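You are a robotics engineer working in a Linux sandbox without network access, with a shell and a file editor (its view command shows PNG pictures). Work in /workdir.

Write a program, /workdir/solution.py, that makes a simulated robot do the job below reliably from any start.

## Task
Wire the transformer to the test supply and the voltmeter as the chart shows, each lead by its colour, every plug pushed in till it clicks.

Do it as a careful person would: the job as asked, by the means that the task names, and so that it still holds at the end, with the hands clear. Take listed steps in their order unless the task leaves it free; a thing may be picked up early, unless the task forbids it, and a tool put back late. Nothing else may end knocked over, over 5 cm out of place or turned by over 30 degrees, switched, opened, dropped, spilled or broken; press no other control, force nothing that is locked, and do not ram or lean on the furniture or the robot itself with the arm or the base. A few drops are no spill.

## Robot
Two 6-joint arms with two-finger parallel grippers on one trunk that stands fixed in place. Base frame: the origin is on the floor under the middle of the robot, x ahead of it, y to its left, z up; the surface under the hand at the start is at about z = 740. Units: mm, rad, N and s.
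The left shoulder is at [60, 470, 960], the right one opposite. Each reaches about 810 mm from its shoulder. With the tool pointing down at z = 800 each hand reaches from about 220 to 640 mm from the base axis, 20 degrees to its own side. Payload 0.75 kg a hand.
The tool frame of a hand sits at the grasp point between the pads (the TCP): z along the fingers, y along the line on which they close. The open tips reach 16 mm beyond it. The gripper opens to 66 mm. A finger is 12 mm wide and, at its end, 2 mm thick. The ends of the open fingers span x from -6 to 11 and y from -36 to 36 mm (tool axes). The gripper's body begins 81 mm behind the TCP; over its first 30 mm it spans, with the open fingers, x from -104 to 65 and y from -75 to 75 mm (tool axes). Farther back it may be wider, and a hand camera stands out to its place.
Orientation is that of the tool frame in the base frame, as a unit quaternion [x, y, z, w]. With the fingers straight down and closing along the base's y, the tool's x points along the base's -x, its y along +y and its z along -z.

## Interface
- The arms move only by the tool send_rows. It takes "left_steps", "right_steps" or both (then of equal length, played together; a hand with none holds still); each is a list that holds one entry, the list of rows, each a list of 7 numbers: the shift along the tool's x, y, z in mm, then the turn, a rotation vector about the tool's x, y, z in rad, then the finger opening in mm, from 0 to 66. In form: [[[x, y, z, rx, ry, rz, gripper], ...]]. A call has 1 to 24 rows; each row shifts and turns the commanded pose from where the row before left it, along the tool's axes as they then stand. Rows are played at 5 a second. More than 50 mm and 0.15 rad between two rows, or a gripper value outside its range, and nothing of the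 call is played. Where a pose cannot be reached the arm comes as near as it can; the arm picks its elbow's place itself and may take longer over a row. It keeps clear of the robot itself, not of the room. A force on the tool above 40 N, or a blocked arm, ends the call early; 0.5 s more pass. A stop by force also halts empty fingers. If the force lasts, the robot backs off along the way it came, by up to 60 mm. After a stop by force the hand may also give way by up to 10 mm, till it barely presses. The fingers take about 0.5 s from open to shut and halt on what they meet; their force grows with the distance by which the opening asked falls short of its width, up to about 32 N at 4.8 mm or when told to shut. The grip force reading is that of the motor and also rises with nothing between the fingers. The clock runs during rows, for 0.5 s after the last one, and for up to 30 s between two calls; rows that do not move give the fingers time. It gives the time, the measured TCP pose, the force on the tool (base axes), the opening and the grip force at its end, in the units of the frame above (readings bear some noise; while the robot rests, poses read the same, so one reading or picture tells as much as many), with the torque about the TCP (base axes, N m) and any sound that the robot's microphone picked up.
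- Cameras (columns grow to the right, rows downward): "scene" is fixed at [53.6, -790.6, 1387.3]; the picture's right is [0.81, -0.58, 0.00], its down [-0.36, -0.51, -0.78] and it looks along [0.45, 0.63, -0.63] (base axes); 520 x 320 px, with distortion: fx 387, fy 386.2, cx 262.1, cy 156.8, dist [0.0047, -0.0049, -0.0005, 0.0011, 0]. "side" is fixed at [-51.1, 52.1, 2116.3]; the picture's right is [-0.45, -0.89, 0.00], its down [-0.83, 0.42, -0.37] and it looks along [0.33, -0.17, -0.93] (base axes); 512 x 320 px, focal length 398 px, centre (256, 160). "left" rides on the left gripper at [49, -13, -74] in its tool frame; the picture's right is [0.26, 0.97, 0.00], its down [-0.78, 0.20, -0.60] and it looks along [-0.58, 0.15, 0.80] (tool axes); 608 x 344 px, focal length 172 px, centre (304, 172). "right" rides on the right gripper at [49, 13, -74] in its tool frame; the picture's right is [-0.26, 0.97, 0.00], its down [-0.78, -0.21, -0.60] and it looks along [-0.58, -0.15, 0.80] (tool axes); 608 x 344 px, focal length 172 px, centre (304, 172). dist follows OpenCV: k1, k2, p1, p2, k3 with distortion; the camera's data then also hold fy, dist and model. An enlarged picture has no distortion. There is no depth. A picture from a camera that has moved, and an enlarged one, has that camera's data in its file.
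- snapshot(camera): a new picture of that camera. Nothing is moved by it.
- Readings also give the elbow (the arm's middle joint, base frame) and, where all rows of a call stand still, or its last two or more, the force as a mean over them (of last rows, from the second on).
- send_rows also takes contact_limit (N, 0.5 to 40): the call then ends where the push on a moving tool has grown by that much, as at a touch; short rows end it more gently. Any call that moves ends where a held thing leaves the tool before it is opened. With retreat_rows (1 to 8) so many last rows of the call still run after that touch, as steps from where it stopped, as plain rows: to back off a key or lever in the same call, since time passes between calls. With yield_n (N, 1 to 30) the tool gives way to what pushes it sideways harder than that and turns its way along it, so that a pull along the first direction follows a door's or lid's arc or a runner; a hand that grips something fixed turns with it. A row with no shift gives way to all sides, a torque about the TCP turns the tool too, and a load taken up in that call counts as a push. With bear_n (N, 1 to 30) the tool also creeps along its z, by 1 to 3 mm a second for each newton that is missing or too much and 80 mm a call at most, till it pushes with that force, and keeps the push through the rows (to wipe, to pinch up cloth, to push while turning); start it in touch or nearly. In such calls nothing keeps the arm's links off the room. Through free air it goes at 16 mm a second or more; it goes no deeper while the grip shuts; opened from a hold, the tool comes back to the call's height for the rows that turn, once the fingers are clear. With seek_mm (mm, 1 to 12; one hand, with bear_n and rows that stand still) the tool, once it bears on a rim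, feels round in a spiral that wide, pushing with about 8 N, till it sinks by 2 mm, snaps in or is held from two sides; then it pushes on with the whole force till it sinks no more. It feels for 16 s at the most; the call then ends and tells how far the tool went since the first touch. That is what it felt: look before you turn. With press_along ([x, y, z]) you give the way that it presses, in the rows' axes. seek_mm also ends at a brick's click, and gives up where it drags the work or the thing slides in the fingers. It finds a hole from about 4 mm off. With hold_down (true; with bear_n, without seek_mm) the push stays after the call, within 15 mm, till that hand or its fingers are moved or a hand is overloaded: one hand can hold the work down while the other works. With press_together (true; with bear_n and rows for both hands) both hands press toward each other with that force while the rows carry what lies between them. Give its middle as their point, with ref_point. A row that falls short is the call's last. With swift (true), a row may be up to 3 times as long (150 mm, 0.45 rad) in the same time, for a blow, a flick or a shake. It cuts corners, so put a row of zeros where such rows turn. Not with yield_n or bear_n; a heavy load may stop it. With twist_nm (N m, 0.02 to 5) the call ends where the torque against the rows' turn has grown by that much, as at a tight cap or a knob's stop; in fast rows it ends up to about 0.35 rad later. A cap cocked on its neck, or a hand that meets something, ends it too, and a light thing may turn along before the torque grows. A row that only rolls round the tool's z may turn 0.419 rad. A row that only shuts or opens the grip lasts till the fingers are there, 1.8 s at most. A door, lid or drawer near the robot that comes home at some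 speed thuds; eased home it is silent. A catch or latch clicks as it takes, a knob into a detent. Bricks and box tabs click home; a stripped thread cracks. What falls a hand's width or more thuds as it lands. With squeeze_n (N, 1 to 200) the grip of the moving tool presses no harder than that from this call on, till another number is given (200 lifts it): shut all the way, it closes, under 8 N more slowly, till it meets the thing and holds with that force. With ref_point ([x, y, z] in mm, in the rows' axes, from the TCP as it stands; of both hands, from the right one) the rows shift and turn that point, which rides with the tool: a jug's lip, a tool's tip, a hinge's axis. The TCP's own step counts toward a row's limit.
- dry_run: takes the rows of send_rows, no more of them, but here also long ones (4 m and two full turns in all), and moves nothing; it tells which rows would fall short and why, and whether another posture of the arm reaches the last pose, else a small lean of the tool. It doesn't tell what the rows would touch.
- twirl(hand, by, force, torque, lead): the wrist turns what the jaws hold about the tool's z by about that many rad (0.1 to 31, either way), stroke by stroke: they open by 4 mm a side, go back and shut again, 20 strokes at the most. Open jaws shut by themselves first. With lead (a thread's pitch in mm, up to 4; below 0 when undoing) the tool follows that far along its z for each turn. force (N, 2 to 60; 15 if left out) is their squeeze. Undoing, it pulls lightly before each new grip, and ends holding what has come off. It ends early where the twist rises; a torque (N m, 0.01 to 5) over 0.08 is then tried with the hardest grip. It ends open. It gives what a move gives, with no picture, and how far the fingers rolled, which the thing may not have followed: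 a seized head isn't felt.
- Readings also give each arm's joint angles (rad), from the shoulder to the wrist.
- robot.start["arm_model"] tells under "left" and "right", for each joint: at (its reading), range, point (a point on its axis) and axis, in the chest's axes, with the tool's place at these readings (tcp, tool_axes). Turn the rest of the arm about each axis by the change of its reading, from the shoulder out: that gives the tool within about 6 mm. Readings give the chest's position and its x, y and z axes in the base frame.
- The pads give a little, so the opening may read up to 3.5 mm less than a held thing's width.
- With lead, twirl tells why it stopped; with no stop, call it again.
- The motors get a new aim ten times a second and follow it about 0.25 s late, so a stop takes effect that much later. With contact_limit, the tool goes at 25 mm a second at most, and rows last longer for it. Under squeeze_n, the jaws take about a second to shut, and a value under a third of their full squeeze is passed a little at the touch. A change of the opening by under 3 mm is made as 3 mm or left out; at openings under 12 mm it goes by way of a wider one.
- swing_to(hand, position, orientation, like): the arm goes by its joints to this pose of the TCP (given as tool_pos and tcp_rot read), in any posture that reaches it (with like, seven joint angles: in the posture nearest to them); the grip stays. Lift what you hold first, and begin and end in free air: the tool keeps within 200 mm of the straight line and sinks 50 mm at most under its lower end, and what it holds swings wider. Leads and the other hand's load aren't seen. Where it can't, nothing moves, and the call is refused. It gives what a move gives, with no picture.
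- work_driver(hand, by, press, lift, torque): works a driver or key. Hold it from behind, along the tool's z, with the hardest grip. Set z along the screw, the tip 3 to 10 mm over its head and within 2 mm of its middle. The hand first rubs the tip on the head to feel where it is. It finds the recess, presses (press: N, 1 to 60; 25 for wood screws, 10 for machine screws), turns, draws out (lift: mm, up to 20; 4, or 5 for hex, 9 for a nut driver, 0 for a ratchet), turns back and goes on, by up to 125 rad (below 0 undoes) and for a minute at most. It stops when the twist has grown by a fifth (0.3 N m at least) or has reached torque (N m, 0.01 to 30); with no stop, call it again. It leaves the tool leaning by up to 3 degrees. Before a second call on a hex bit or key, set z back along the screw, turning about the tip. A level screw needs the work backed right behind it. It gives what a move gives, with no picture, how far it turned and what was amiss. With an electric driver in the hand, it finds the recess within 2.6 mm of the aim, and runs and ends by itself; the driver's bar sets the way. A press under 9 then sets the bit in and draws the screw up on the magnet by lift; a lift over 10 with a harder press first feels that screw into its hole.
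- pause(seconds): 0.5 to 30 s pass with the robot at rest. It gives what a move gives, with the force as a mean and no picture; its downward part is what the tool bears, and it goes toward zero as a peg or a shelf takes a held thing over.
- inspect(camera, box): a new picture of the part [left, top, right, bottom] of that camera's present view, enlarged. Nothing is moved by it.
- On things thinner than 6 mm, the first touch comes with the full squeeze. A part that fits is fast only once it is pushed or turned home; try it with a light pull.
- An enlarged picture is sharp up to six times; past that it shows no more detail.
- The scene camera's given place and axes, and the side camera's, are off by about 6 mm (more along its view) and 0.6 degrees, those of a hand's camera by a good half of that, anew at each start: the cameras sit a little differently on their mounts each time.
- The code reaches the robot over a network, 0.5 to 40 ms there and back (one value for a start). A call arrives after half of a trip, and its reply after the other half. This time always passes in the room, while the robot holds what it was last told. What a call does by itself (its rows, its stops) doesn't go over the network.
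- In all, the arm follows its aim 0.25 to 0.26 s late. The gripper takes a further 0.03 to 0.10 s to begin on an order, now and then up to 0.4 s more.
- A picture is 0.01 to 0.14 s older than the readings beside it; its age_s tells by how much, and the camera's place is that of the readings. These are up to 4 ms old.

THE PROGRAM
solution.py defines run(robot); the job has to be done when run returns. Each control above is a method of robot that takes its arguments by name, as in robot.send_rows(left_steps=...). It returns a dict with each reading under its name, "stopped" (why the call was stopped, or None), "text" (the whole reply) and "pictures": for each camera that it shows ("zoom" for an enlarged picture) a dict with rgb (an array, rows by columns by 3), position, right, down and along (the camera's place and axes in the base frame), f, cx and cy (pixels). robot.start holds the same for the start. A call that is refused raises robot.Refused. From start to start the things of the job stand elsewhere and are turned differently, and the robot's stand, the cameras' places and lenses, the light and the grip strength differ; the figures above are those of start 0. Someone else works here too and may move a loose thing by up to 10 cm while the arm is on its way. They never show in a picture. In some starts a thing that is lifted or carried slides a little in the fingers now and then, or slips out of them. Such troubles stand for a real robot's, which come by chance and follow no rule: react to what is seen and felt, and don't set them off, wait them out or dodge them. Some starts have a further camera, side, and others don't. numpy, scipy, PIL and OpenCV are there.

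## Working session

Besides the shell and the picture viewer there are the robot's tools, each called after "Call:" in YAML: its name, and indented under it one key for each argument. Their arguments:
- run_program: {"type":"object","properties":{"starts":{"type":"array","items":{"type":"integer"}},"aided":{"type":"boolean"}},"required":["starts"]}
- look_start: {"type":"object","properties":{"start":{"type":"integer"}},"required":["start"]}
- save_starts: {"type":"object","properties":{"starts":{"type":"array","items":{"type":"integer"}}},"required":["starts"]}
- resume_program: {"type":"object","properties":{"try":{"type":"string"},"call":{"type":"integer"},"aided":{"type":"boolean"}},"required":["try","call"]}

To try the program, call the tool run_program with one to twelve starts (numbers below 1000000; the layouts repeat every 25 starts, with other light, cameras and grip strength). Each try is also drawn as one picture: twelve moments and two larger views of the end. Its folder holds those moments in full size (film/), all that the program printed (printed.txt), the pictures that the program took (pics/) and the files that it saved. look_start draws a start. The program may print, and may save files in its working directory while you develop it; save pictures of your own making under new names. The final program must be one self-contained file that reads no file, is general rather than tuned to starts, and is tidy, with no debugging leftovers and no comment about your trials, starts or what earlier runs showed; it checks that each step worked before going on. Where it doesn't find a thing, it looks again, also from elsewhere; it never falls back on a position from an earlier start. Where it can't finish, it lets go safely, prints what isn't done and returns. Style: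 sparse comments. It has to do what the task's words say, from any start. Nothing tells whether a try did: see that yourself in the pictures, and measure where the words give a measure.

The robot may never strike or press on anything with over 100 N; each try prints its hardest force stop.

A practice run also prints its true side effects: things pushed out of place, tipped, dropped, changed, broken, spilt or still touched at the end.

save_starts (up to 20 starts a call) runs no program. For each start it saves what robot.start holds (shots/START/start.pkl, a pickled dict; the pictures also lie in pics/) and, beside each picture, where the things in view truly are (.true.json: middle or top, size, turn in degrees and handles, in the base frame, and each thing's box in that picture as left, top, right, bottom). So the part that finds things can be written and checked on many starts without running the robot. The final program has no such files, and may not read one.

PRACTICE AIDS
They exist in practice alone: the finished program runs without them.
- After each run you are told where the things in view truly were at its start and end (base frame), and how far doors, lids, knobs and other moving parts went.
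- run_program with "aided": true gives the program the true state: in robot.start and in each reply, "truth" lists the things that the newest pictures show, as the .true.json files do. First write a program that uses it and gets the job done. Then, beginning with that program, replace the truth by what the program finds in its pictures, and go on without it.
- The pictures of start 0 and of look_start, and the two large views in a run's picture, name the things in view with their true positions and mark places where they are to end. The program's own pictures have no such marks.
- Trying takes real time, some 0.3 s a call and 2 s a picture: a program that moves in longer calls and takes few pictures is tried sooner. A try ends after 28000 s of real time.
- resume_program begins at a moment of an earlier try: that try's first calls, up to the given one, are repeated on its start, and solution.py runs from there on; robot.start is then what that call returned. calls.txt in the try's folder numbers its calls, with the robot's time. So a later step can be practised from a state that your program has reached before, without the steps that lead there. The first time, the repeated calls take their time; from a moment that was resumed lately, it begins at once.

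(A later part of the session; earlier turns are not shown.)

```bash
cd /workdir; ls; ls dev dev/src; wc -l dev/src/*.py solution.py; cat dev/build.sh
```

```text
dev
pics
runs
shots
solution.py
start0
v
dev:
G.pkl
a1.py
a10.py
a11.py
a2.py
a3.py
a4.py
a5.py
a6.py
a7.py
a8.py
a9.py
b1.py
b2.py
b3.py
b4.py
base.py
build.sh
c1.py
c10.py
c11.py
c12.py
c13.py
c14.py
c15.py
c2.py
c3.py
c4.py
c5.py
c6.py
c7.py
c8.py
c9.py
ck.pkl
d1.py
d2.py
d3.py
d4.py
d5.py
d6.py
d7.py
d8.py
devlib.py
exp1.py
exp2.py
exp3.py
exp4.py
exp5.py
exp6.py
exp7.py
exp8.py
exp9.py
f1.py
fits.pkl
g.py
mont.py
off.py
old
p.sh
plot.py
replay13.py
s.sh
src
sub.py
vis0.py

dev/src:
s1_geom.py
s2_view.py
s3_plug.py
s4_arm.py
s5_plan.py
s6_job.py
    85 dev/src/s1_geom.py
   245 dev/src/s2_view.py
   277 dev/src/s3_plug.py
   297 dev/src/s4_arm.py
   155 dev/src/s5_plan.py
   748 dev/src/s6_job.py
  1849 solution.py
  3656 total
#!/bin/bash
cd /workdir/dev; cat src/s*.py devlib.py $1 > ../solution.py; python -c "import ast;ast.parse(open('../solution.py').read())"
```

```bash
cd /workdir; cat dev/src/s6_job.py
```

```text
# ---------------------------------------------------------------- the job

PARK = np.array([-.47, -.55, 2.33, .22, 1.11, 2.43])
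# Places (x, y, z) and turns (tilt, yaw, roll) from which the left hand sights the instruments
SIGHTS = (((-180, 120, 260), (45, 0, 0)), ((-170, 60, 200), (45, -25, -10)), ((-160, 220, 170), (45, 15, 15)),
          ((-120, 120, 130), (40, 20, -15)), ((-90, 200, 90), (35, 0, 10)), ((-90, 90, 90), (35, 0, -10)))
TRIES = 12


class Trouble(Exception):
    pass


class Job:
    def __init__(self, robot):
        self.robot = robot
        self.arms = [Arm(robot, side) for side in ('left', 'right')]
        for arm in self.arms:
            arm.pair = self.arms
        self.bench, self.shaken = Bench(np.zeros(3), np.eye(3)), False
        self.active, self.held, self.grasp = None, None, None
        self.seated, self.clicked, self.doubtful = set(), set(), set()
        self.loose = {colour: [] for colour in CHART}
        self.cords = {colour: np.zeros(MAP_POINTS.shape[:2], bool) for colour in CHART}
        self.tries = dict.fromkeys(CHART, 0)
        self.misses, self.costs = [], {}

    def open_sockets(self, colour):
        return [socket for socket in CHART[colour] if socket not in self.seated]

    def boxes(self, cords=False):
        """The instruments and the seated plugs; if asked, also the room in which their cords hang."""
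        sizes = [((-42, 0), (-7, 7), (-7, 7))] + cords * [((-110, 0), (-28, 28), (-57, 2))]
        seats = [self.bench.seat(socket) for socket in sorted(self.seated)]
        return np.array([*self.bench.boxes, *(bounds(seat.p + box_points(*size, 500) @ seat.A.T)
                                              for seat in seats for size in sizes)])

    def carried(self):
        return self.held.out_of(*self.active.pose())

    # moving about

    def other(self, arm):
        return self.arms[arm is self.arms[0]]

    def holds(self, arm):
        return self.held is not None and arm is self.active

    def room(self, arm, q, boxes):
        room = clearance(arm, q, max(arm.gap, arm.grip), boxes)
        if self.holds(arm) and not self.grasp.by_cord:
            room = min(room, box_distance(self.held.out_of(*arm.pose(q)).at(np.array([PIN, 0])), boxes) - 7)
        return room

    def route(self, arm, q):
        """The lowest way to a posture that keeps clear, else the clearest."""
        p0, p1, boxes = arm.pose()[0], arm.pose(q)[0], self.boxes(cords=True)
        need, routes = min(15, self.room(arm, arm.q, boxes), self.room(arm, q, boxes)) - 1, []
        for up, back in ((0, 0), (1, 0), (30, 0), (30, 30), (70, 20), (70, 70), (130, 30), (130, -40)):
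            via = [np.r_[(p0 + u * (p1 - p0))[:2], max(p0[2], p1[2]) + up] - back * X for u in (.15, .85)]
            path = arm.path(q, via if up else [])
            routes.append((min(self.room(arm, step, boxes) for step in path), path))
            if routes[-1][0] >= need:
                break
        if routes[-1][0] < need: print('  go room %.0f need %.0f' % (max(r[0] for r in routes), need), q)  # DEV
        return max(routes, key=lambda r: r[0])[1]

    def travel(self, arm, q):
        """Bring the arm to this posture through free air."""
        for _ in range(3):
            arm.follow(self.route(arm, q), 20 if self.holds(arm) else 30)
            self.check(arm)
            if arm.reply['stopped']:
                arm.fingers(max(arm.grip, 40))
                self.withdraw(arm, 40)
            elif abs(arm.q - q).max() < .08:
                return
        if self.holds(arm) or arm.reply['stopped']:
            raise Trouble(f'the {arm.side} arm cannot get there')
        arm.swing(q)

    def withdraw(self, arm, by=HOVER):
        p, R = arm.pose()
        if not arm.line(p - by * R[:, 2]) and not arm.reply['stopped']:
            arm.line(arm.pose()[0] + by * Z)

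    def park(self, arm):
        q = PARK * [arm.sign, 1, 1, arm.sign, 1, arm.sign]
        if abs(arm.q - q).max() > .15:
            self.travel(arm, q)

    def go(self, arm, q):
        self.park(self.other(arm))
        self.active = arm
        self.travel(arm, q)

    def check(self, arm):
        """After a move: what was held is still held, and nothing has caught."""
        self.shaken |= bool(arm.reply['stopped'])
        if self.holds(arm) and arm.gap < .8 * self.grasp.gaps[0]:
            self.loose[self.held.colour].append(self.carried())
            self.held = None
            raise Trouble('the lead slipped out of the fingers')
        if self.holds(arm) and arm.reply['stopped']:
            raise Trouble('the lead or the hand caught on something')

    # seeing

    def sighting(self, arm, place, turn):
        q = posture(arm, np.multiply(place, [1, arm.sign, 1]), hand_axes(*np.multiply(turn, [1, arm.sign, arm.sign])))
        if q is None or self.room(arm, q, self.boxes(cords=True)) < 10:
            return False
        arm.grip = 66.
        self.go(arm, q)
        return True

    def calibrate(self, arm):
        for k, sight in 2 * list(enumerate(SIGHTS)):
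            if k == 0 and len(arm.sightings) >= 6:
                return
            if (k < 2 or arm.sightings) and self.sighting(arm, *sight):
                view = arm.look()
                if not arm.mount_info.any():
                    arm.check_fingers(view)
                if arm.sight_panels(view, self.bench.edges):
                    middle = np.array([0, np.clip(arm.pose()[0][1], -200, 200), SOCKET_Z])
                    arm.sight_panels(arm.look(middle, 300), self.bench.edges)
        if len(arm.sightings) < 4:
            raise Trouble(f'the {arm.side} camera does not find the instruments')

    def hide_plugs(self, view, sockets=()):
        for socket in (*self.seated, *sockets):
            view.hide(self.bench.seat(socket).hull(8.5))

    def find_transformer(self):
        """See whether the transformer has been shifted."""
        self.shaken = False
        for arm, sight in itertools.product((self.active, self.other(self.active)), (SIGHTS[1], SIGHTS[0])):
            if self.sighting(arm, *sight):
                view = arm.look(self.bench.p + SOCKET_Z * Z, 300)
                self.hide_plugs(view, self.doubtful)
                self.robot.note('transformer', t=view.t, R=view.R, mask=view.mask.copy(), p=self.bench.p, A=self.bench.A)  # DEV
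                bench = self.bench.refitted(view)
                if bench:
                    print('  transformer at', bench.p, np.degrees(rotvec(bench.A)[2]).round(1))  # DEV
                    if max(norm(bench.seat(s).p - self.bench.seat(s).p) for s in WANTED) > 1.5:
                        self.bench, self.costs = bench, {}
                    return

    def viewpoint(self, arm, point):
        """The cost of a posture that looks down on this part of the table, and that posture."""
        options, boxes = [], self.boxes(cords=True)
        for back, height, tilt, yaw in itertools.product((50, 15, -25), (130, 170), (30, 12), (0, -25)):
            p = np.array([min(point[0] - back, -90), point[1], height])
            q = posture(arm, p, hand_axes(tilt, arm.sign * yaw))
            if q is not None and clearance(arm, q, 66, boxes) > 15:
                options.append((strain(q) + (50 - back) / 60 + height / 80 - tilt / 60 - yaw / 60, q))
        cost, q = min(options, key=lambda o: o[0], default=(np.inf, None))
        return cost + 1.5 * (arm is not self.active), q

    def scan(self, point, colours=(), arm=None):
        """Look down on a point; note the cords round it, and the plugs of these colours."""
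        _, q, arm = min([(*self.viewpoint(a, point), a) for a in ([arm] if arm else self.arms)], key=lambda o: o[0])
        if q is None:
            return
        arm.grip = 66.
        self.go(arm, q)
        view = arm.look()
        self.hide_plugs(view)
        for low, high in self.bench.boxes[:-1]:
            view.hide(box_points(*zip(low, high), 500))
        self.robot.note('scan', t=view.t, R=view.R, mask=view.mask, colours=colours)  # DEV
        rgb, detail = top_view(view)
        for colour, cord in self.cords.items():
            cord[detail > .55] = likeness(rgb[detail > .55], colour) > .4
        for colour in colours:
            known, wanted = self.loose[colour], len(self.open_sockets(colour))
            for guess in lying_plugs(rgb, detail > .4, colour)[:3]:
                if len(known) == wanted or any(norm(p.at(-15) - guess.at(-15)) < 20 for p in known):
                    continue
                plug = self.examine(arm, guess)
                if plug and all(norm(p.at(-15) - plug.at(-15)) > 11 for p in known):
                    known.append(plug)

    def examine(self, arm, guess):
        """A lying plug's pose from an enlarged picture, or None if it isn't there."""
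        middle, sigma = guess.at(-10), [4, 3, 8, 4, 4, 1.5]
        view = arm.look(middle, np.clip(21000 / norm(arm.camera()[0] - middle), 100, 220))
        self.robot.note('plug', t=view.t, R=view.R, mask=view.mask, colour=guess.colour, p=guess.p, A=guess.A, sigma=sigma)  # DEV
        plug = fit_plug(view, guess, sigma)
        if plug.fit + plug.score < 1.5:
            turned = fit_plug(view, plug.moved(np.array([0, 0, np.pi, 0, 0, 0])), sigma)
            plug = turned if turned.fit + 2 * turned.score > plug.fit + 2 * plug.score + .1 else plug
        plug.crowd = crowding(view, plug)
        print('  see', guess.colour, plug.at(-13).round(1), round(plug.yaw), '%.2f %.2f c%.1f' % (plug.score, plug.fit, plug.crowd), self.robot.error(plug), len(self.robot.log) - 1)  # DEV
        return plug if plug.plausible() else None

    def find(self, colour):
        """Look anew for this lead's loose plugs: where they were, then everywhere."""
        wanted = len(self.open_sockets(colour))
        places = [plug.at(-15) for plug in self.loose[colour]]
        near = np.mean([p[1] for p in places] or [SOCKETS[s][1] for s in CHART[colour]])
        grid = np.array(list(itertools.product((-70, -190), range(-360, 361, 140)))) + rng.uniform(-25, 25, 2)
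        self.loose[colour] = []
        for point in places + sorted(grid, key=lambda p: abs(p[1] - near)):
            self.scan(point, [colour])
            if len(self.loose[colour]) == wanted:
                return
        if not self.loose[colour]:
            self.tries[colour] += 3
            raise Trouble(f'no loose {colour} plug is to be seen')

    def look_at_held(self, view, sigma):
        """Refit the held plug in a picture of either hand's camera. Returns whether it fits."""
        p, R = self.active.pose()
        now = self.carried()
        for side in (-1, 1):
            view.hide(p + finger(FINGER_TIP, 15, side) @ R.T)
        self.robot.note('plug', t=view.t, R=view.R, mask=view.mask, colour=now.colour, p=now.p, A=now.A, sigma=sigma)  # DEV
        plug = fit_plug(view, now, sigma)
        if plug.fit < .7:
            plug = max(plug, fit_plug(view, now, np.multiply(sigma, 2.5)), key=lambda f: f.fit)
        h = plug.into(p, R); print('  held', h.at(PIN).round(1), 'ax %.1f %.1f' % (np.degrees(np.arctan2(h.axis[2], h.axis[0])), np.degrees(h.axis[1])), '%.2f %.2f' % (plug.score, plug.fit), self.robot.error(plug), len(self.robot.log) - 1)  # DEV
        fits = plug.fit > .5 or plug.plausible()
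        if fits:
            self.held = plug.into(p, R)
        return fits

    def sight_past(self, arm, view, sockets=()):
        """Lay the view onto the instruments' fronts, leaving out what stands before them."""
        mask = view.mask.copy()
        self.hide_plugs(view, sockets)
        if self.held:
            p, R = self.active.pose()
            view.hide(self.carried().hull(9))
            if arm is not self.active:
                view.hide(p + hand_points(20)[len(HAND_BODY):] @ R.T)
                view.hide(p + HAND_BODY @ R.T)
        t0 = view.t  # DEV
        found = arm.sight_panels(view, self.bench.edges)
        print('  sight', arm.side, found, int(view.fit[0]), int(view.fit[1]), (view.t - t0).round(1))  # DEV
        view.mask = mask
        return found

    def from_above(self, sigma, seat=None):
        """The holding hand's own camera tells how the plug lies sideways."""
        arm, middle = self.active, self.carried().at(-9)
        view = arm.look(.6 * middle + .4 * seat.p, 280) if seat else arm.look(middle, 170)
        if seat:
            self.sight_past(arm, view)
        view.mask = view.open
        return self.look_at_held(view, sigma)

    def from_beside(self, sigma, seat):
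        """The other hand's camera tells the plug's height and slope."""
        other = self.other(self.active)
        view = other.look(.5 * (self.carried().at(-9) + seat.p), 140)
        self.sight_past(other, view)
        return self.look_at_held(view, sigma)

    def standing(self, view, socket):
        """How far a plug stands off the panel at this socket, or None if there is none."""
        seat = self.bench.seat(socket)
        plug = plug_in_socket(view, seat)
        self.robot.note('stand', t=view.t, R=view.R, mask=view.mask.copy(), socket=socket)  # DEV
        print('  stand', socket, plug and (plug.p - seat.p).round(1), plug and '%.2f %.2f' % (plug.score, plug.fit), plug and self.robot.error(plug), len(self.robot.log))  # DEV
        return plug and (seat.p - plug.p) @ seat.axis

    def survey(self, sockets):
        """Look down on neighbouring sockets. Returns how far each one's plug stands off."""
        middle, gaps = np.mean([self.bench.seat(s).at(-20) for s in sockets], 0), dict.fromkeys(sockets)
        for _, q, arm in sorted([(*self.viewpoint(arm, middle), arm) for arm in self.arms], key=lambda o: o[0]):
            if q is not None and None in gaps.values():
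                arm.grip = 66.
                self.go(arm, q)
                view = arm.look(middle, 170)
                self.sight_past(arm, view, sockets)
                for socket in sockets:
                    if gaps[socket] is None:
                        gaps[socket] = self.standing(view, socket)
        return gaps

    def watch(self, seat):
        """Bring the other hand's camera beside this socket."""
        other, options = self.other(self.active), []
        p, R = self.active.pose()
        boxes = np.r_[self.boxes(cords=True), [bounds(p + HAND_BODY @ R.T) + [[-20, -20, -20], [35, 20, 20]]]]
        f, c = other.lens
        for (aside, height), tilt, yaw, roll in itertools.product(
                ((190, 95), (230, 110), (280, 125), (230, 135), (280, 155)), (50, 35), (15, 35, 55), (0, 15, 30)):
            R = hand_axes(tilt, -other.sign * yaw, -other.sign * roll)
            eye = seat.p + [-75, other.sign * aside, height]
            d = (seat.at(-25) - eye) @ R @ other.mount[1]
            off = abs(f * d[:2] / d[2] - [0, -35]) / (c - [75, 75])
            q = posture(other, eye - R @ other.mount[0], R) if d[2] > 0 and off.max() < 1 else None
            if q is not None and clearance(other, q, 66, boxes) > 12:
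< truncated lines 299-433 >
...ift, plug = norm(seen.at(PIN) - plug.at(PIN)) + norm(seen.at(-BODY) - plug.at(-BODY)), seen
            if shift < 20:
                break
        p, R = grasp.pose(plug)
        self.misses.append(plug.at(grasp.place))
        arm.fingers(0)
        for height, opening in ((34, 0), (18, 0), (17, OPEN), (8, OPEN), (2, OPEN), (0, OPEN)):
            if opening != arm.grip:
                arm.fingers(opening)
            arm.line(p + height * R[:, 2] / R[2, 2], R, 10)
            lag = arm.pose()[0][2] - p[2] - height
            if height == 0 or lag > 6: print('  down', height, (arm.pose()[0] - p).round(1), arm.force)  # DEV
            if arm.reply['stopped'] or lag > (8 if height else 4):
                raise Trouble(f'the fingers do not get down to the {plug.colour} plug')
        arm.fingers(0)
        if not grasp.gaps[0] < arm.gap < grasp.gaps[1]:
            raise Trouble(f'the fingers shut to {arm.gap:.1f} mm, not on the {plug.colour} lead')
        self.grasp, self.held = grasp, grasp.held(plug.colour)
        now = self.carried()
        self.held = Plug(plug.colour, np.r_[now.p[:2], FLAT], rz(np.radians(now.yaw))).into(*arm.pose())

    def lift(self, plug):
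        self.loose[plug.colour].remove(plug)
        self.withdraw(self.active)
        self.check(self.active)
        self.misses.pop()

    def release(self):
        arm, self.held = self.active, None
        arm.relax()
        arm.fingers(22)
        self.withdraw(arm)
        self.shaken |= bool(arm.reply['stopped'])

    def put_down(self, spot):
        arm = self.active
        p, R, way = self.laying(self.grasp, self.held, spot, 0)
        if not way:
            raise Trouble('the plug cannot be laid down there')
        self.go(arm, way[0])
        for height in (15, 4, 0):
            arm.line(p + height * Z, R, 10)
            self.check(arm)
            if arm.pose()[0][2] > p[2] + height + 8:
                break
        self.loose[spot.colour].append(spot)
        self.release()

    def relocate(self, plug, socket):
        """Lay the plug where it can be taken for its socket."""
        for dx, dy in ((-70, 0), (0, -130), (0, 130)):
            self.scan(plug.at(-15) + [dx, dy, 0])
        holds, best = self.holds_on(plug), (np.inf,)
        for cost, spot in self.spots(plug)[:60]:
            if not holds or cost + holds[0][0] > best[0]:
                break
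            cost += max(self.direct(spot.moved(np.array([0, 0, turn, 0, 0, 0])), socket)[0] for turn in (-.4, .4))
            for price, thing, grasp in holds[:60]:
                way = self.laying(grasp, grasp.held(), spot, 4)[2] if cost + price < best[0] else None
                if way and cost + price + way[1] < best[0]:
                    best = cost + price + way[1], thing, grasp, spot
        if best[0] == np.inf:
            return False
        _, thing, grasp, spot = best
        print(' relocate %.1f' % best[0], grasp.arm.side, grasp.tilt, grasp.skew, grasp.forward, grasp.place, thing.at(grasp.place), round(thing.yaw), '->', spot.p, len(self.robot.log))  # DEV
        self.pick(thing, grasp)
        self.lift(plug)
        self.put_down(spot)
        return True

    def aim_at(self, seat):
        """The plug's axes for going into the socket, and the posture at the stand-off."""
        ways = insertions(self.active, self.held, seat, self.boxes(), 1)
        if not ways:
            raise Trouble('the plug, as it is held, cannot be brought to its socket')
        return ways[0][1:]

    def bring(self, seat, A, gap, speed=8):
        """Move the pin's tip to this distance before the hole."""
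        self.active.line(*holding(self.held, seat.at(-PIN - gap), A), speed)
        self.check(self.active)

    def present(self, seat):
        """Carry the plug before its socket, with the other hand looking on."""
        arm = self.active
        A, q = self.aim_at(seat)
        above = arm.nearest(*holding(self.held, seat.at(-62) + 16 * Z, A), q)
        self.go(arm, above if above is not None and self.room(arm, above, self.boxes()) > 0 else q)
        self.from_above([2, 4, .8, 3, .3, 1])
        self.bring(seat, A, 33, 15)
        self.watch(seat)

    def line_up(self, seat):
        """Bring the pin's tip just before the hole. Returns the plug's axes."""
        for _ in range(3):
            seen = self.from_beside([2, 8, .5, 2.5, .3, 2], seat)
            if not (self.from_above([2, .2, .8, .3, .8, .15], seat) and seen):
                raise Trouble('the plug does not lie in the fingers as it should')
            A, _ = self.aim_at(seat)
            start = (seat.p - self.carried().at(PIN)) @ seat.axis
            for gap in (24, 15, 8):
                if gap < start or gap == 15:
                    self.bring(seat, A, gap)
            self.from_beside([1, 3, .3, 1, .1, 1], seat)
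            for gap in (5, 3, 2, 1, 1):
                self.bring(seat, A, gap)
                now = self.carried().into(seat.p, seat.A)
                miss = now.at(PIN)
                if gap <= 3: print('  near', miss.round(1), np.degrees(now.axis[1:]).round(1))  # DEV
                if gap <= 3 and norm(miss[1:]) < .8 or miss[0] > -1:
                    break
            if norm(miss[1:]) < 1.4 and norm(now.axis[1:]) < .04:
                break
            self.active.line(self.active.pose()[0] - 22 * seat.axis, speed=8)
        return A

    def push(self, seat, A):
        """Push the plug straight in, harder where it halts, till it clicks or will go no farther.

        For the last stretch the elbow stands, since its friction would trip the force stop.
        """
        self.robot.check(self, 'push', seat, A); trace = []  # DEV
        arm, S = self.active, seat.A
        trim, joints, force, last = np.zeros(6), np.ones(6), 0., None
        weight = np.array([1, 1, 1, 10, 100, 150])
        arm.clicked, dip, ease, asked, shoulder = False, 0., 0., 0., None
        for k in range(70):
            now = self.carried().into(seat.p, S)
            depth = now.at(PIN)[0]
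            inside = depth > 2.5
            halt = 0 if last is None else ramp(depth - last, 1., .2)
            force, last = force + 1.5 * halt, depth
            if arm.clicked or force > (36 if inside else 14) or depth > PIN + 4:
                break
            if depth > 7.5 or norm(arm.force) > 29:
                joints[2] = 0
                ease = np.clip(ease + (.003 if norm(arm.force) > 29 else -.0005), .003, .02)
            guide = now.at(-20 if inside else PIN)
            J = np.kron(np.eye(2), S.T) @ arm.jacobian(arm.q)
            J[:3] += np.cross(J[3:].T, guide - S.T @ (arm.pose()[0] - seat.p)).T
            M = J * weight[:, None] * joints
            solve = np.linalg.solve(M.T @ M + 30 * np.eye(6), M.T * weight)
            error = np.r_[.3 * Z - guide, rotvec(S.T @ A @ now.A.T)] * [0, not inside, 1, joints[2], 1, 1]
            trim = (trim + .25 * error) * [0, not inside, 0, joints[2], 1, 1]
            step = solve @ (error + [1.2 - .5 * halt, 0, 0, 0, 0, 0])
            step[1] -= .5 * halt * solve[1, 0]
            load = force * X + inside * halt * 4 * np.sin(k * np.pi / 2) * Y
            aim = (arm.q + arm.sag + step + PLAY * np.clip(step / 8e-4, -1, 1) + np.clip(solve @ trim, -.012, .012)
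                   + load @ J[:3] / STIFFNESS)
            if shoulder is not None:
                moved = arm.q[1] - shoulder
                dip += np.clip(asked - moved, -.005, .005) + .002 * np.clip(asked / 8e-4, -1, 1) * (abs(moved) < 3e-4)
            aim[1:3] += dip, ease
            asked, shoulder = step[1], arm.q[1]
            played = arm.play(arm.spaced([aim]))
            tip = self.carried().into(seat.p, S).at(PIN); trace.append('%.0f:%.1f,%.1f,%.1f,%.0f' % (force, *tip, norm(arm.force)))  # DEV
            self.robot.note('push', q=arm.q, aim=arm.aim, tip=tip, force=force, F=arm.force, J=J, axis=self.carried().axis, E=self.robot.error(self.carried()))  # DEV
            if not played or arm.gap < 9:
                break
        print('  push', arm.clicked, arm.force, len(self.robot.log), ' '.join(trace), self.robot.error(self.carried()))  # DEV
        self.shaken |= not arm.clicked or last > PIN + 1.5
        arm.relax()
        return arm.clicked

    def accept(self, socket):
        self.seated.add(socket)
        self.clicked.add(socket)
        self.doubtful.discard(socket)
        self.costs = {}
        if self.held:
            self.release()

    def insert(self, socket):
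        arm, seat = self.active, self.bench.seat(socket)
        self.present(seat)
        for _ in range(2):
            self.robot.check(self, 'insert', socket)  # DEV
            A = self.line_up(seat)
            self.doubtful.add(socket)
            if self.push(seat, A):
                return self.accept(socket)
            self.check(arm)
            depth = self.carried().into(seat.p, seat.A).at(PIN)[0]
            seen = self.from_beside([1, 10, .5, 2, .2, 2], seat)
            now = self.carried().into(seat.p, seat.A)
            if depth > 4 and seen and norm(now.at(-now.p[0])) < 2.5:
                self.release()
                break
            arm.line(arm.pose()[0] - (25 + depth) * seat.axis, speed=8)
            self.check(arm)
        raise Trouble(f'the plug did not click into {socket}')

    def press_home(self, socket, gap):
        """Take a fresh grip on a plug that stands part way in its socket, and push it in."""
        seat = self.bench.seat(socket)
        grasps = [Grasp(arm, tilt) for arm in self.arms for tilt in (30, 25, 35)]
        grasp = min(grasps, key=lambda g: self.insertion_cost(g, socket) + .04 * abs(g.tilt - 30))
        arm, held = grasp.arm, grasp.held()
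        ways = insertions(arm, held, seat, self.boxes(), 1)
        if not ways:
            raise Trouble(f'{socket} is out of reach')
        _, A, q = ways[0]
        p, R = holding(held, seat.at(-gap), A)
        back = unit(R[:, 2] + .3 * seat.axis)
        arm.grip = 50.
        self.go(arm, arm.nearest(p - 45 * back, R, q))
        view = arm.look(seat.at(-18), 260)
        self.sight_past(arm, view, [socket])
        seen = self.standing(view, socket)
        gap = gap if seen is None else seen
        if socket in self.clicked and gap < 2:
            return self.accept(socket)
        p, R = holding(held, seat.at(-gap), A)
        arm.grip = 22.
        for away in (25, 10, 3, 0):
            arm.line(p - away * back, R, 10)
        arm.fingers(0)
        if not grasp.gaps[0] < arm.gap < grasp.gaps[1] + 1:
            raise Trouble(f'the fingers shut to {arm.gap:.1f} mm, not on the {seat.colour} plug')
        self.grasp, self.held = grasp, Plug(seat.colour, seat.at(-gap) - .5 * Z, A).into(*arm.pose())
        if self.push(seat, A):
            return self.accept(socket)
        self.release()
        raise Trouble(f'the plug did not click into {socket}')

    def step(self, colour):
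        self.robot.check(self, 'step', colour)  # DEV
        if self.shaken:
            self.find_transformer()
        for socket in self.doubtful.intersection(CHART[colour]):
            gap = self.survey([socket])[socket]
            if gap is not None:
                return self.press_home(socket, gap)
            self.doubtful.discard(socket)
            self.clicked.discard(socket)
        self.find(colour)
        plug, socket, grasp = self.choose(colour)
        print(colour, plug.at(-13).round(), round(plug.yaw), 'c%.1f ->' % plug.crowd, socket, grasp and (grasp.arm.side, grasp.tilt, grasp.skew), 't', self.active.reply['time'], len(self.robot.log))  # DEV
        if (grasp is None or self.missed(plug.at(-22)) % 3) and self.relocate(plug, socket):
            return
        if grasp is None:
            raise Trouble(f'the {colour} plug cannot be brought within reach of {socket}')
        self.pick(plug, grasp)
        if not self.from_above([3, .3, 2, 3, .7, .3]):
            self.held = None
            raise Trouble(f'what the fingers hold does not look like the {colour} plug')
        self.lift(plug)
        self.insert(socket)

    def recover(self):
        """Lay down what is held and lift the open hand."""
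        arm = self.active
        if self.held:
            now = self.carried()
            spots = [Plug(now.colour, np.array([min(now.p[0], -60), now.p[1], FLAT]), rz(np.radians(now.yaw)))]
            if not arm.reply['stopped']:
                spots = [spot for _, spot in self.spots(now)[:30]] + spots
            try:
                self.put_down(next((s for s in spots if self.laying(self.grasp, self.held, s, 3)[2]), spots[-1]))
            except (Trouble, self.robot.Refused):
                if self.held:
                    self.loose[now.colour].append(self.carried())
                    arm.line(arm.pose()[0] * [1, 1, 0] + 25 * Z, contact_limit=25)
                    self.release()
        if arm and arm.pose()[0][2] < 75:
            arm.fingers(max(OPEN, arm.grip))
            self.withdraw(arm)

    def verify(self):
        """Look at every seated plug, and reopen the sockets whose plug has come out."""
        if self.shaken:
            self.find_transformer()
        for group in GROUPS:
            sockets = [socket for socket in group if socket in self.seated]
            for socket, gap in self.survey(sockets).items() if sockets else ():
                if gap is None or gap > 3:
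                    print('REOPEN', socket, gap)  # DEV
                    self.seated.remove(socket)
                    self.doubtful.add(socket)

    def prepare(self):
        for arm in self.arms:
            arm.swing(PARK * [arm.sign, 1, 1, arm.sign, 1, arm.sign])
        for arm in self.arms[::-1]:
            self.calibrate(arm)
            print(arm.side, len(arm.sightings), np.degrees(arm.cal[:6]), arm.cal[6:9], np.degrees(arm.cal[9:12]), arm.cal[12:])  # DEV
            for y in (90, 280):
                self.scan((-100, arm.sign * y), CHART, arm)

    def wire(self):
        while colours := [c for c in CHART if self.open_sockets(c) and self.tries[c] < TRIES]:
            colour = self.next_lead(colours)
            self.tries[colour] += 1
            try:
                self.step(colour)
            except (Trouble, self.robot.Refused) as trouble:
                print('TROUBLE', trouble, len(self.robot.log))  # DEV
                self.troubles = getattr(self, 'troubles', 0) + 1  # DEV
                self.recover()
                if self.troubles > 6: return  # DEV

    def work(self):
        self.prepare()
        self.finish()

    def finish(self):
        for _ in range(3):
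            self.wire()
            seated = len(self.seated)
            if getattr(self, 'troubles', 0) > 6: break  # DEV
            self.verify()
            if len(self.seated) == seated:
                break
        for arm in self.arms:
            self.park(arm)
        print('seated', len(self.seated), 'time', self.arms[0].reply['time'], self.arms[1].reply['time'])  # DEV
```

```bash
cd /workdir; sed -n 296,436p dev/src/s6_job.py
```

```text
            off = abs(f * d[:2] / d[2] - [0, -35]) / (c - [75, 75])
            q = posture(other, eye - R @ other.mount[0], R) if d[2] > 0 and off.max() < 1 else None
            if q is not None and clearance(other, q, 66, boxes) > 12:
                hidden = other.hidden(q, seat.at(np.arange(0, -61, -20)))
                steep = 10 * max(0, height / aside - .5)
                options.append((strain(q) + aside / 60 + steep + off.max() + .6 * hidden, q))
        if not options:
            raise Trouble('the other hand cannot look on')
        other.grip = 66.
        self.travel(other, min(options, key=lambda o: o[0])[1])

    # planning

    def insertion_cost(self, grasp, socket):
        key = grasp.arm.side, grasp.tilt, socket
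        if key not in self.costs:
            ways = insertions(grasp.arm, grasp.held(), self.bench.seat(socket), self.boxes(), 7)
            self.costs[key] = ways[0][0] if ways else np.inf
        return self.costs[key]

    def missed(self, point):
        """How often the fingers have failed to take something here."""
        return sum(norm(point[:2] - miss[:2]) < 14 for miss in self.misses)

    def direct(self, plug, socket):
        """The cost and the grasp for taking this plug straight to the socket."""
        best, boxes = (np.inf, None), self.boxes()
        for arm, tilt, skew in itertools.product(self.arms, (30, 25, 35, 20), (0, -8, 8, -16, 16, -24, 24)):
            grasp = Grasp(arm, tilt, skew)
            cost = .04 * (abs(skew) + abs(tilt - 30)) + self.insertion_cost(grasp, socket)
            way = grasp.approach(plug, boxes, 4) if cost < best[0] else None
            if way and cost + way[1] < best[0]:
                best = cost + way[1], grasp
        return best

    def choose(self, colour):
        """The plug to take next, its socket, and the grasp if it can go there directly."""
        options = []
        for plug, socket in itertools.product(self.loose[colour], self.open_sockets(colour)):
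            seat = self.bench.seat(socket)
            cost, grasp = self.direct(plug, socket)
            cost = min(cost, 8) + abs(plug.p[1] - seat.p[1]) / 200 + 4 * plug.crowd + 4 * self.missed(plug.at(-22))
            for other, last in itertools.product(self.loose[colour], self.open_sockets(colour)):
                if other is not plug and last != socket:
                    apart = other.at(-BODY) - seat.at(-40)
                    turn = np.radians(np.clip(apart[1] * .45, -70, 70) - other.yaw)
                    after = other.moved(np.array([0, 0, turn, 0, 0, 0]))
                    crossed = apart[1] * (other.p[1] - plug.p[1]) < 0
                    covered = ramp(abs(apart[1]), 45, 20) * ramp(apart[0], -70, -30)
                    cost += (.7 * min(self.direct(after, last)[0], 8) + max(0, norm(apart) - 200) / 15
                             + 3 * crossed + 3 * covered)
            options.append((cost, plug, socket, grasp))
        return min(options, key=lambda o: o[0])[1:]

    def hindrance(self, first, second):
        """How much wiring the first lead would cover or sweep along the second one's plugs."""
        y0, y1 = (SOCKETS[s][1] for s in CHART[first])
        u = np.linspace(0, np.pi, 40)
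        cord = np.c_[-40 - np.sqrt(21000 - .25 * (y1 - y0) ** 2) * np.sin(u) ** .6, y0 + (y1 - y0) * (1 - np.cos(u)) / 2]
        cost = 0
        for plug in self.loose[second]:
            cost += (ramp(norm(cord - plug.at(-18)[:2]), 50, 15) * (1 + 1.5 * ramp(cord[:, 0], -85, -50))).max()
            if len(self.loose[first]) == 2:
                loop = [p.at(s)[:2] for p in self.loose[first] for s in (-BODY, -195)]
                inside = cv2.pointPolygonTest(cv2.convexHull(np.float32(loop)), tuple(map(float, plug.at(-18)[:2])), True)
                cost += 2 * ramp(inside, -12, 8)
        return cost

    def next_lead(self, colours):
        """A lead that is begun, else the one that least hinders the rest; one that failed often waits."""
        colours = [c for c in colours if self.tries[c] < TRIES / 2] or colours
        for colour in colours:
            if len(self.open_sockets(colour)) == 1:
                return colour
        table = {pair: self.hindrance(*pair) for pair in itertools.permutations(colours, 2)}
        return min(itertools.permutations(colours),
                   key=lambda order: sum(table[pair] for pair in itertools.combinations(order, 2)))[0]

    def clutter(self, colour):
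        """The distance to the other leads at each place of the table."""
        cords = np.any([cord for other, cord in self.cords.items() if other != colour], 0).astype(np.uint8)
        cords &= cv2.blur(cords * 25, (5, 5)) > 5
        return MAP_STEP * cv2.distanceTransform(1 - cords, cv2.DIST_L2, 3)

    def spots(self, plug):
        """Free places to lay this plug within its cord's reach, the best first: (cost, the plug there)."""
        clutter, spots = self.clutter(plug.colour), []
        ends = [self.bench.seat(s).at(-40) for s in CHART[plug.colour] if s in self.seated]
        ends += [p.at(-40) for p in self.loose[plug.colour] if p is not plug]
        seats = np.array([self.bench.seat(s).at(-60)[:2] for s in self.seated]).reshape(-1, 2)
        for x, y in itertools.product((-50, -75, -100, -130, -160), range(-360, 361, 20)):
            spot = Plug(plug.colour, np.array([x, y, FLAT]), np.eye(3))
            cost = 4 * ramp(on_map(clutter, spot.at(np.array([5, -20, -45]))), 45, 12).mean()
            cost += 3 * ramp(norm(seats - spot.at(-18)[:2]), 75, 40).max(initial=0)
            for span in (norm(end - spot.at(-40)) for end in ends[:1]):
                cost += max(0, span - 140) / 40 + max(0, span - 230) / 4 + 3 * ramp(span, 60, 30)
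            spots.append((cost + norm(spot.p - plug.p) / 200, spot))
        return sorted(spots, key=lambda s: s[0])

    def laying(self, grasp, held, spot, margin):
        """The tool's pose and the stroke that lay the held plug there, coming from the pin's side."""
        p, R = holding(held, spot.p, spot.A)
        p[2] = max(p[2] + .5, 1.5 - (FINGER_TIP[:4] @ R[2]).min())
        shift = 55 * Z + (35 if grasp.by_cord else 0) * spot.axis
        return p, R, stroke(grasp.arm, p, R, shift, OPEN, self.boxes(), margin, grasp.forward)

    def holds_on(self, plug):
        """Ways to get hold of a plug or its cord, the best first: (cost, what is held, the grasp)."""
        boxes, clutter, holds = self.boxes(), self.clutter(plug.colour), []
        places = [(-18, plug), (-8, plug)] + along_cord(self.cords[plug.colour], plug)[::2]
        for place, thing in places:
            point = thing.at(place)
            price = 3 * ramp(on_map(clutter, point)[0], 16, 5) + 4 * self.missed(point)
            price += 2 * plug.crowd if thing is plug else 1.5 + (-place - 50) / 50
            for arm, skew, (tilt, forward) in itertools.product(self.arms, (0, -25, 25), (
                    (15, True), (30, True), (0, True), (-10, False), (10, False), (25, False))):
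                grasp = Grasp(arm, tilt, skew, place, forward)
                way = grasp.approach(thing, boxes, 3)
                if way:
                    holds.append((price + way[1] + .03 * abs(skew) + 1.5 * (not forward), thing, grasp))
        return sorted(holds, key=lambda h: h[0])

    # handling

    def pick(self, plug, grasp):
        """Take a lying plug, or its cord. The fingers come down shut, so that no cord gets between them."""
        arm = grasp.arm
        for _ in range(3):
            way = grasp.approach(plug, self.boxes(), 0)
            if not way:
                raise Trouble(f'the {plug.colour} plug is out of reach')
            arm.grip = 50.
            self.go(arm, way[0])
            seen = plug if grasp.by_cord else self.examine(arm, plug)
            if not seen or seen.axis @ plug.axis < 0:
                self.misses.append(plug.at(grasp.place))
                raise Trouble(f'the {plug.colour} plug is not where it was')
            shift, plug = norm(seen.at(PIN) - plug.at(PIN)) + norm(seen.at(-BODY) - plug.at(-BODY)), seen
            if shift < 20:
                break
        p, R = grasp.pose(plug)
```

```bash
cd /workdir; cat dev/src/s5_plan.py; cat dev/devlib.py; cat dev/s.sh
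```

```text
# ---------------------------------------------------------------- clearances and grasps

def box_points(x, y, z, spacing=16):
    """Points along the edges of a box."""
    axes = [np.linspace(a, b, int(abs(b - a) / spacing) + 2) for a, b in (x, y, z)]
    P = np.stack(np.meshgrid(*axes), -1).reshape(-1, 3)
    return P[sum(np.isin(P[:, k], ends) * 1 for k, ends in enumerate((x, y, z))) >= 2]


HAND_BODY = np.vstack([box_points((-35, 35), (-75, 75), (-111, -81)),
                       box_points((-110, -40), (-26, 26), (-152, -81)),
                       box_points((35, 68), (-30, 30), (-111, -66)),
                       box_points((-42, 42), (-45, 45), (-240, -111), 30)])
FINGER_BODY = np.vstack([np.linspace(FINGER_TIP[:4], FINGER_TIP[4:], 9).reshape(-1, 3), FINGER_ROOT])
# The supply, its knob, the voltmeter, the chart's stand
FIXTURES = np.array([[[0, 154, -9], [160, 282, 116]], [[-15, 160, 70], [0, 190, 101]],
                     [[0, -254, -9], [90, -150, 139]], [[150, -330, -9], [400, 330, 520]]], float)
PLATFORM_FRONT, PLATFORM_TOP = 172., 835.


def bounds(P):
    return np.array([P.min(0), P.max(0)])


class Bench:
    """The instruments. The transformer stands loose: p and A place it."""

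    def __init__(self, p, A):
        self.p, self.A = p, A
        self.edges = e = panel_edges()
        k = e.part == 'transformer'
        e.P[k], e.T[k], e.N[k] = e.P[k] @ A.T + p, e.T[k] @ A.T, e.N[k] @ A.T
        slices = [box_points((0, 136), (y, y + 59), (-9, 107), 500) for y in range(-120, 110, 59)]
        self.boxes = np.array([*(bounds(P @ A.T + p) for P in slices), *FIXTURES])

    def seat(self, socket):
        """The plug that belongs in this socket, as it stands when it is home."""
        part, y = SOCKETS[socket]
        plug = Plug(WANTED[socket], np.array([0, y, SOCKET_Z]), np.eye(3))
        return plug.out_of(self.p, self.A) if part == 'transformer' else plug

    def refitted(self, view):
        """The bench with the transformer where this view shows it, or None if it isn't found."""
        t, R, edges = view.t, view.R, panel_edges().only('transformer')
        for shift, turn in ((4, .03), (15, .08), (45, .2), (45, .2)):
            view.t, view.R = self.A.T @ (t - self.p), self.A.T @ R
            G = np.c_[turn * np.r_[Z, np.cross(Z, view.t - 68 * X)], shift * np.eye(6)[:, 3:5]]
            cov = G @ G.T + np.diag(POSE_SIGMA ** 2)
            match_sketch(view, cov, 118)
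            ok, seen, _ = edges.fit(view, cov, (10, 8, 6, 4, 3, 2))
            print('  transformer', ok.sum(), seen.sum())  # DEV
            if ok.sum() > max(70, .6 * seen.sum()):
                turn = R @ view.R.T
                return Bench((t + turn @ (SOCKET_Z * Z - view.t)) * [1, 1, 0], rz(rotvec(turn)[2]))
        return None


def hand_points(gap):
    return np.vstack([HAND_BODY, finger(FINGER_BODY, gap, 1), finger(FINGER_BODY, gap, -1)])


def box_distance(P, boxes):
    out = np.maximum(boxes[:, None, 0] - P, P - boxes[:, None, 1])
    return (norm(np.maximum(out, 0)) + np.minimum(out.max(-1), 0)).min()


def clearance(arm, q, gap, boxes):
    """How far the hand stays from the boxes, the table and the robot's own stand."""
    p, R = arm.pose(q)
    P = p + hand_points(gap) @ R.T
    base = P - arm.cal[6:9]
    radius = norm(base[:, :2] - arm.shoulder[:2])
    own = min(np.maximum(base[:, 0] - PLATFORM_FRONT, base[:, 2] - PLATFORM_TOP).min(),
              np.maximum(radius - 120, base[:, 2] - 870).min(), (radius - 85).min())
    return min(box_distance(P, boxes), own - 12, P[:len(HAND_BODY), 2].min() - 10)


def strain(q):
    """How awkward a posture is; infinite where it is not to be used."""
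    room = np.minimum(q - LOW, HIGH - q)
    if room.min() < .05 or q[2] < .85 or abs(q[4]) < .16:
        return np.inf
    return 12 * max(0, 1.4 - q[2]) ** 2 + 8 * max(0, .35 - abs(q[4])) + 6 * max(0, .2 - room[3:].min())


def posture(arm, p, R, forward=True):
    """The least awkward posture for a pose. The wrist keeps to one winding, so cords don't twist."""
    options = [q for q in arm.solutions(p, R) if not forward or arm.sign * (q[3] + q[5]) > 0]
    q = min(options, key=lambda q: strain(q) + (0 if forward else abs(q[3])), default=None)
    return q if q is not None and strain(q) < np.inf else None


def stroke(arm, p, R, shift, gap, boxes, margin, forward=True):
    """The first posture and the cost of coming straight to a pose from p + shift, or None."""
    qs = [posture(arm, p, R, forward)]
    if qs[0] is None:
        return None
    for u in (.5, 1):
        q = arm.nearest(p + u * shift, R, qs[-1])
        if q is None or strain(q) == np.inf or abs(q - qs[-1]).max() > .7:
            return None
        qs.append(q)
    room = min(clearance(arm, q, gap, boxes) for q in qs[::2])
    if room < margin:
        return None
    return qs[-1], max(map(strain, qs)) + .15 * max(0, margin + 8 - room)


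OPEN, HOVER, STANDOFF = 26., 68., 40.


class Grasp:
    """A way to take a lying plug: the hand's tilt, its turn off the plug's axis, the place held."""

    def __init__(self, arm, tilt, skew=0., place=-22., forward=True):
        self.arm, self.tilt, self.skew, self.place, self.forward = arm, tilt, skew, place, forward
        self.by_cord = place < -BODY
        self.gaps = (.5, 6.) if self.by_cord else (10.5, 13.2)

    def pose(self, plug):
        R = hand_axes(self.tilt, plug.yaw + self.skew + (0 if self.forward else 180))
        height = (0 if self.by_cord else 1.2) - (FINGER_TIP[:4] @ R[2]).min()
        tip, way = np.array([3.75, 0, 16]), unit(np.array([.07, 0, 1]))
        pad = R @ (tip + way * (FLAT - height - R[2] @ tip) / (R[2] @ way))
        return np.r_[plug.at(self.place)[:2] - pad[:2], height], R

    def approach(self, plug, boxes, margin):
        p, R = self.pose(plug)
        return stroke(self.arm, p, R, -HOVER * R[:, 2], OPEN, boxes, margin, self.forward)

    def square(self):
        return Grasp(self.arm, self.tilt, 0, self.place, self.forward)

    def held(self, colour=''):
        """Where the plug should lie in the tool's axes once the fingers have shut on it."""
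        plug = Plug(colour, FLAT * Z, np.eye(3))
        return plug.into(*self.square().pose(plug))


def holding(held, front, A):
    """The tool's pose that puts the held plug's front there with these axes."""
    R = A @ held.A.T
    return front - R @ held.p, R


def insertions(arm, held, seat, boxes, margin):
    """Ways to push the held plug home, the best first: (cost, the plug's axes, posture at the stand-off)."""
    found = []
    for roll in np.radians(np.arange(-20, 41, 5)) * -arm.sign:
        A = seat.A @ rx(roll)
        way = stroke(arm, *holding(held, seat.p, A), -STANDOFF * seat.axis, 20, boxes, margin)
        if way:
            found.append((way[1] + 2.5 * roll ** 2 + .5 * abs(roll), A, way[0]))
    return sorted(found, key=lambda f: f[0])
import pickle,time,io
np.set_printoptions(precision=2,suppress=True,linewidth=220)
class Logged:
    def __init__(s,robot):
        s.robot=robot;s.start=robot.start;s.Refused=robot.Refused;s.log=[('start',{},dict(robot.start))];s.truth=robot.start.get('truth');s.calls=0;s.truth0=s.truth
    def __getattr__(s,name):
        def call(**kw):
            s.calls+=1;r=getattr(s.robot,name)(**kw);s.log.append((name,kw,dict(r)))
            if r.get('truth'): s.truth=r['truth']
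            if r.get('stopped'): print('  STOP',len(s.log)-1,r['stopped'][:200])
            elif 'as far as' in r.get('text',''): print('  SHORT',len(s.log)-1,r['text'][:300])
            return r
        return call
    def error(s,plug):
        T=s.truth
        if not T: return ''
        tr=[t for t in (s.truth0 or [])+T if 'transf' in t['name']]
        c=[t for t in T if t['name']==plug.colour+' plug']
        if not tr or not c: return ''
        o=np.array(tr[-1]['centre'])+[-68,-3.5,0];o[2]=740
        t=min(c,key=lambda t:norm(np.array(t['centre'])-o-plug.at(-13)))
        return 'E%s y%.0f p%.0f/%.0f'%((plug.at(-13.2)-np.array(t['centre'])+o).round(1),np.degrees(wrap(np.radians(plug.yaw-t['yaw']-90))),np.degrees(np.arcsin(plug.axis[2])),90-t['tilt'])
    def note(s,kind,**kw): s.log.append((kind,kw,None))
    def check(s,job,name,*args): s.log.append(('check',dict(name=name,calls=s.calls,truth=s.truth0,state=freeze((job,args),s)),None))
    def save(s): pickle.dump(s.log,open('log.pkl','wb'))
def freeze(obj,robot):
    class P(pickle.Pickler):
        def persistent_id(p,o):
            if o is robot: return 'robot'
            if isinstance(o,type) and o.__name__ in('Job','Arm','Plug','Grasp','Edges','Bench'): return o.__name__
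    f=io.BytesIO();P(f).dump(obj);return f.getvalue()
def thaw(kw,robot):
    class U(pickle.Unpickler):
        def persistent_load(u,k): return robot if k=='robot' else globals()[k]
    robot.truth0=kw['truth'];robot.calls=kw['calls']
    return U(io.BytesIO(kw['state'])).load()
def run(robot):
    import traceback
    r=Logged(robot)
    try: main(r) if 'main' in globals() else Job(r).work()
    except Exception: print(traceback.format_exc()[-1500:])
    r.save();print('\n'*3000)
#!/bin/bash
# s.sh run...: compact story of a run
for r in "$@"; do echo "== $r"; python - $r <<'P'
import sys,re
for l in open(f'/workdir/runs/{sys.argv[1]}/printed.txt'):
    l=l.rstrip()
    if not l or re.match(r'  (see|near|held|down|sight|stand)',l) or re.match(r'(left|right) \d',l): continue
    m=re.match(r'  push (\w+) \[.*?\] (\d+) (.*) (E.*)?$',l) or re.match(r'  push (\w+) \[.*?\] (\d+) (.*)()$',l)
    if m:
        t=m[3].split();F=[float(x.split(',')[-1]) for x in t]
        l=f'  push {m[1]} @{m[2]} n{len(t)} last {t[-1] if t else ""} maxF {max(F+[0]):.0f} {m[4] or ""}'
    l=re.sub(r' \(the readings.*','',l);l=re.sub(r' +',' ',l).replace("'",'')
    print(l[:170])
P
done
```

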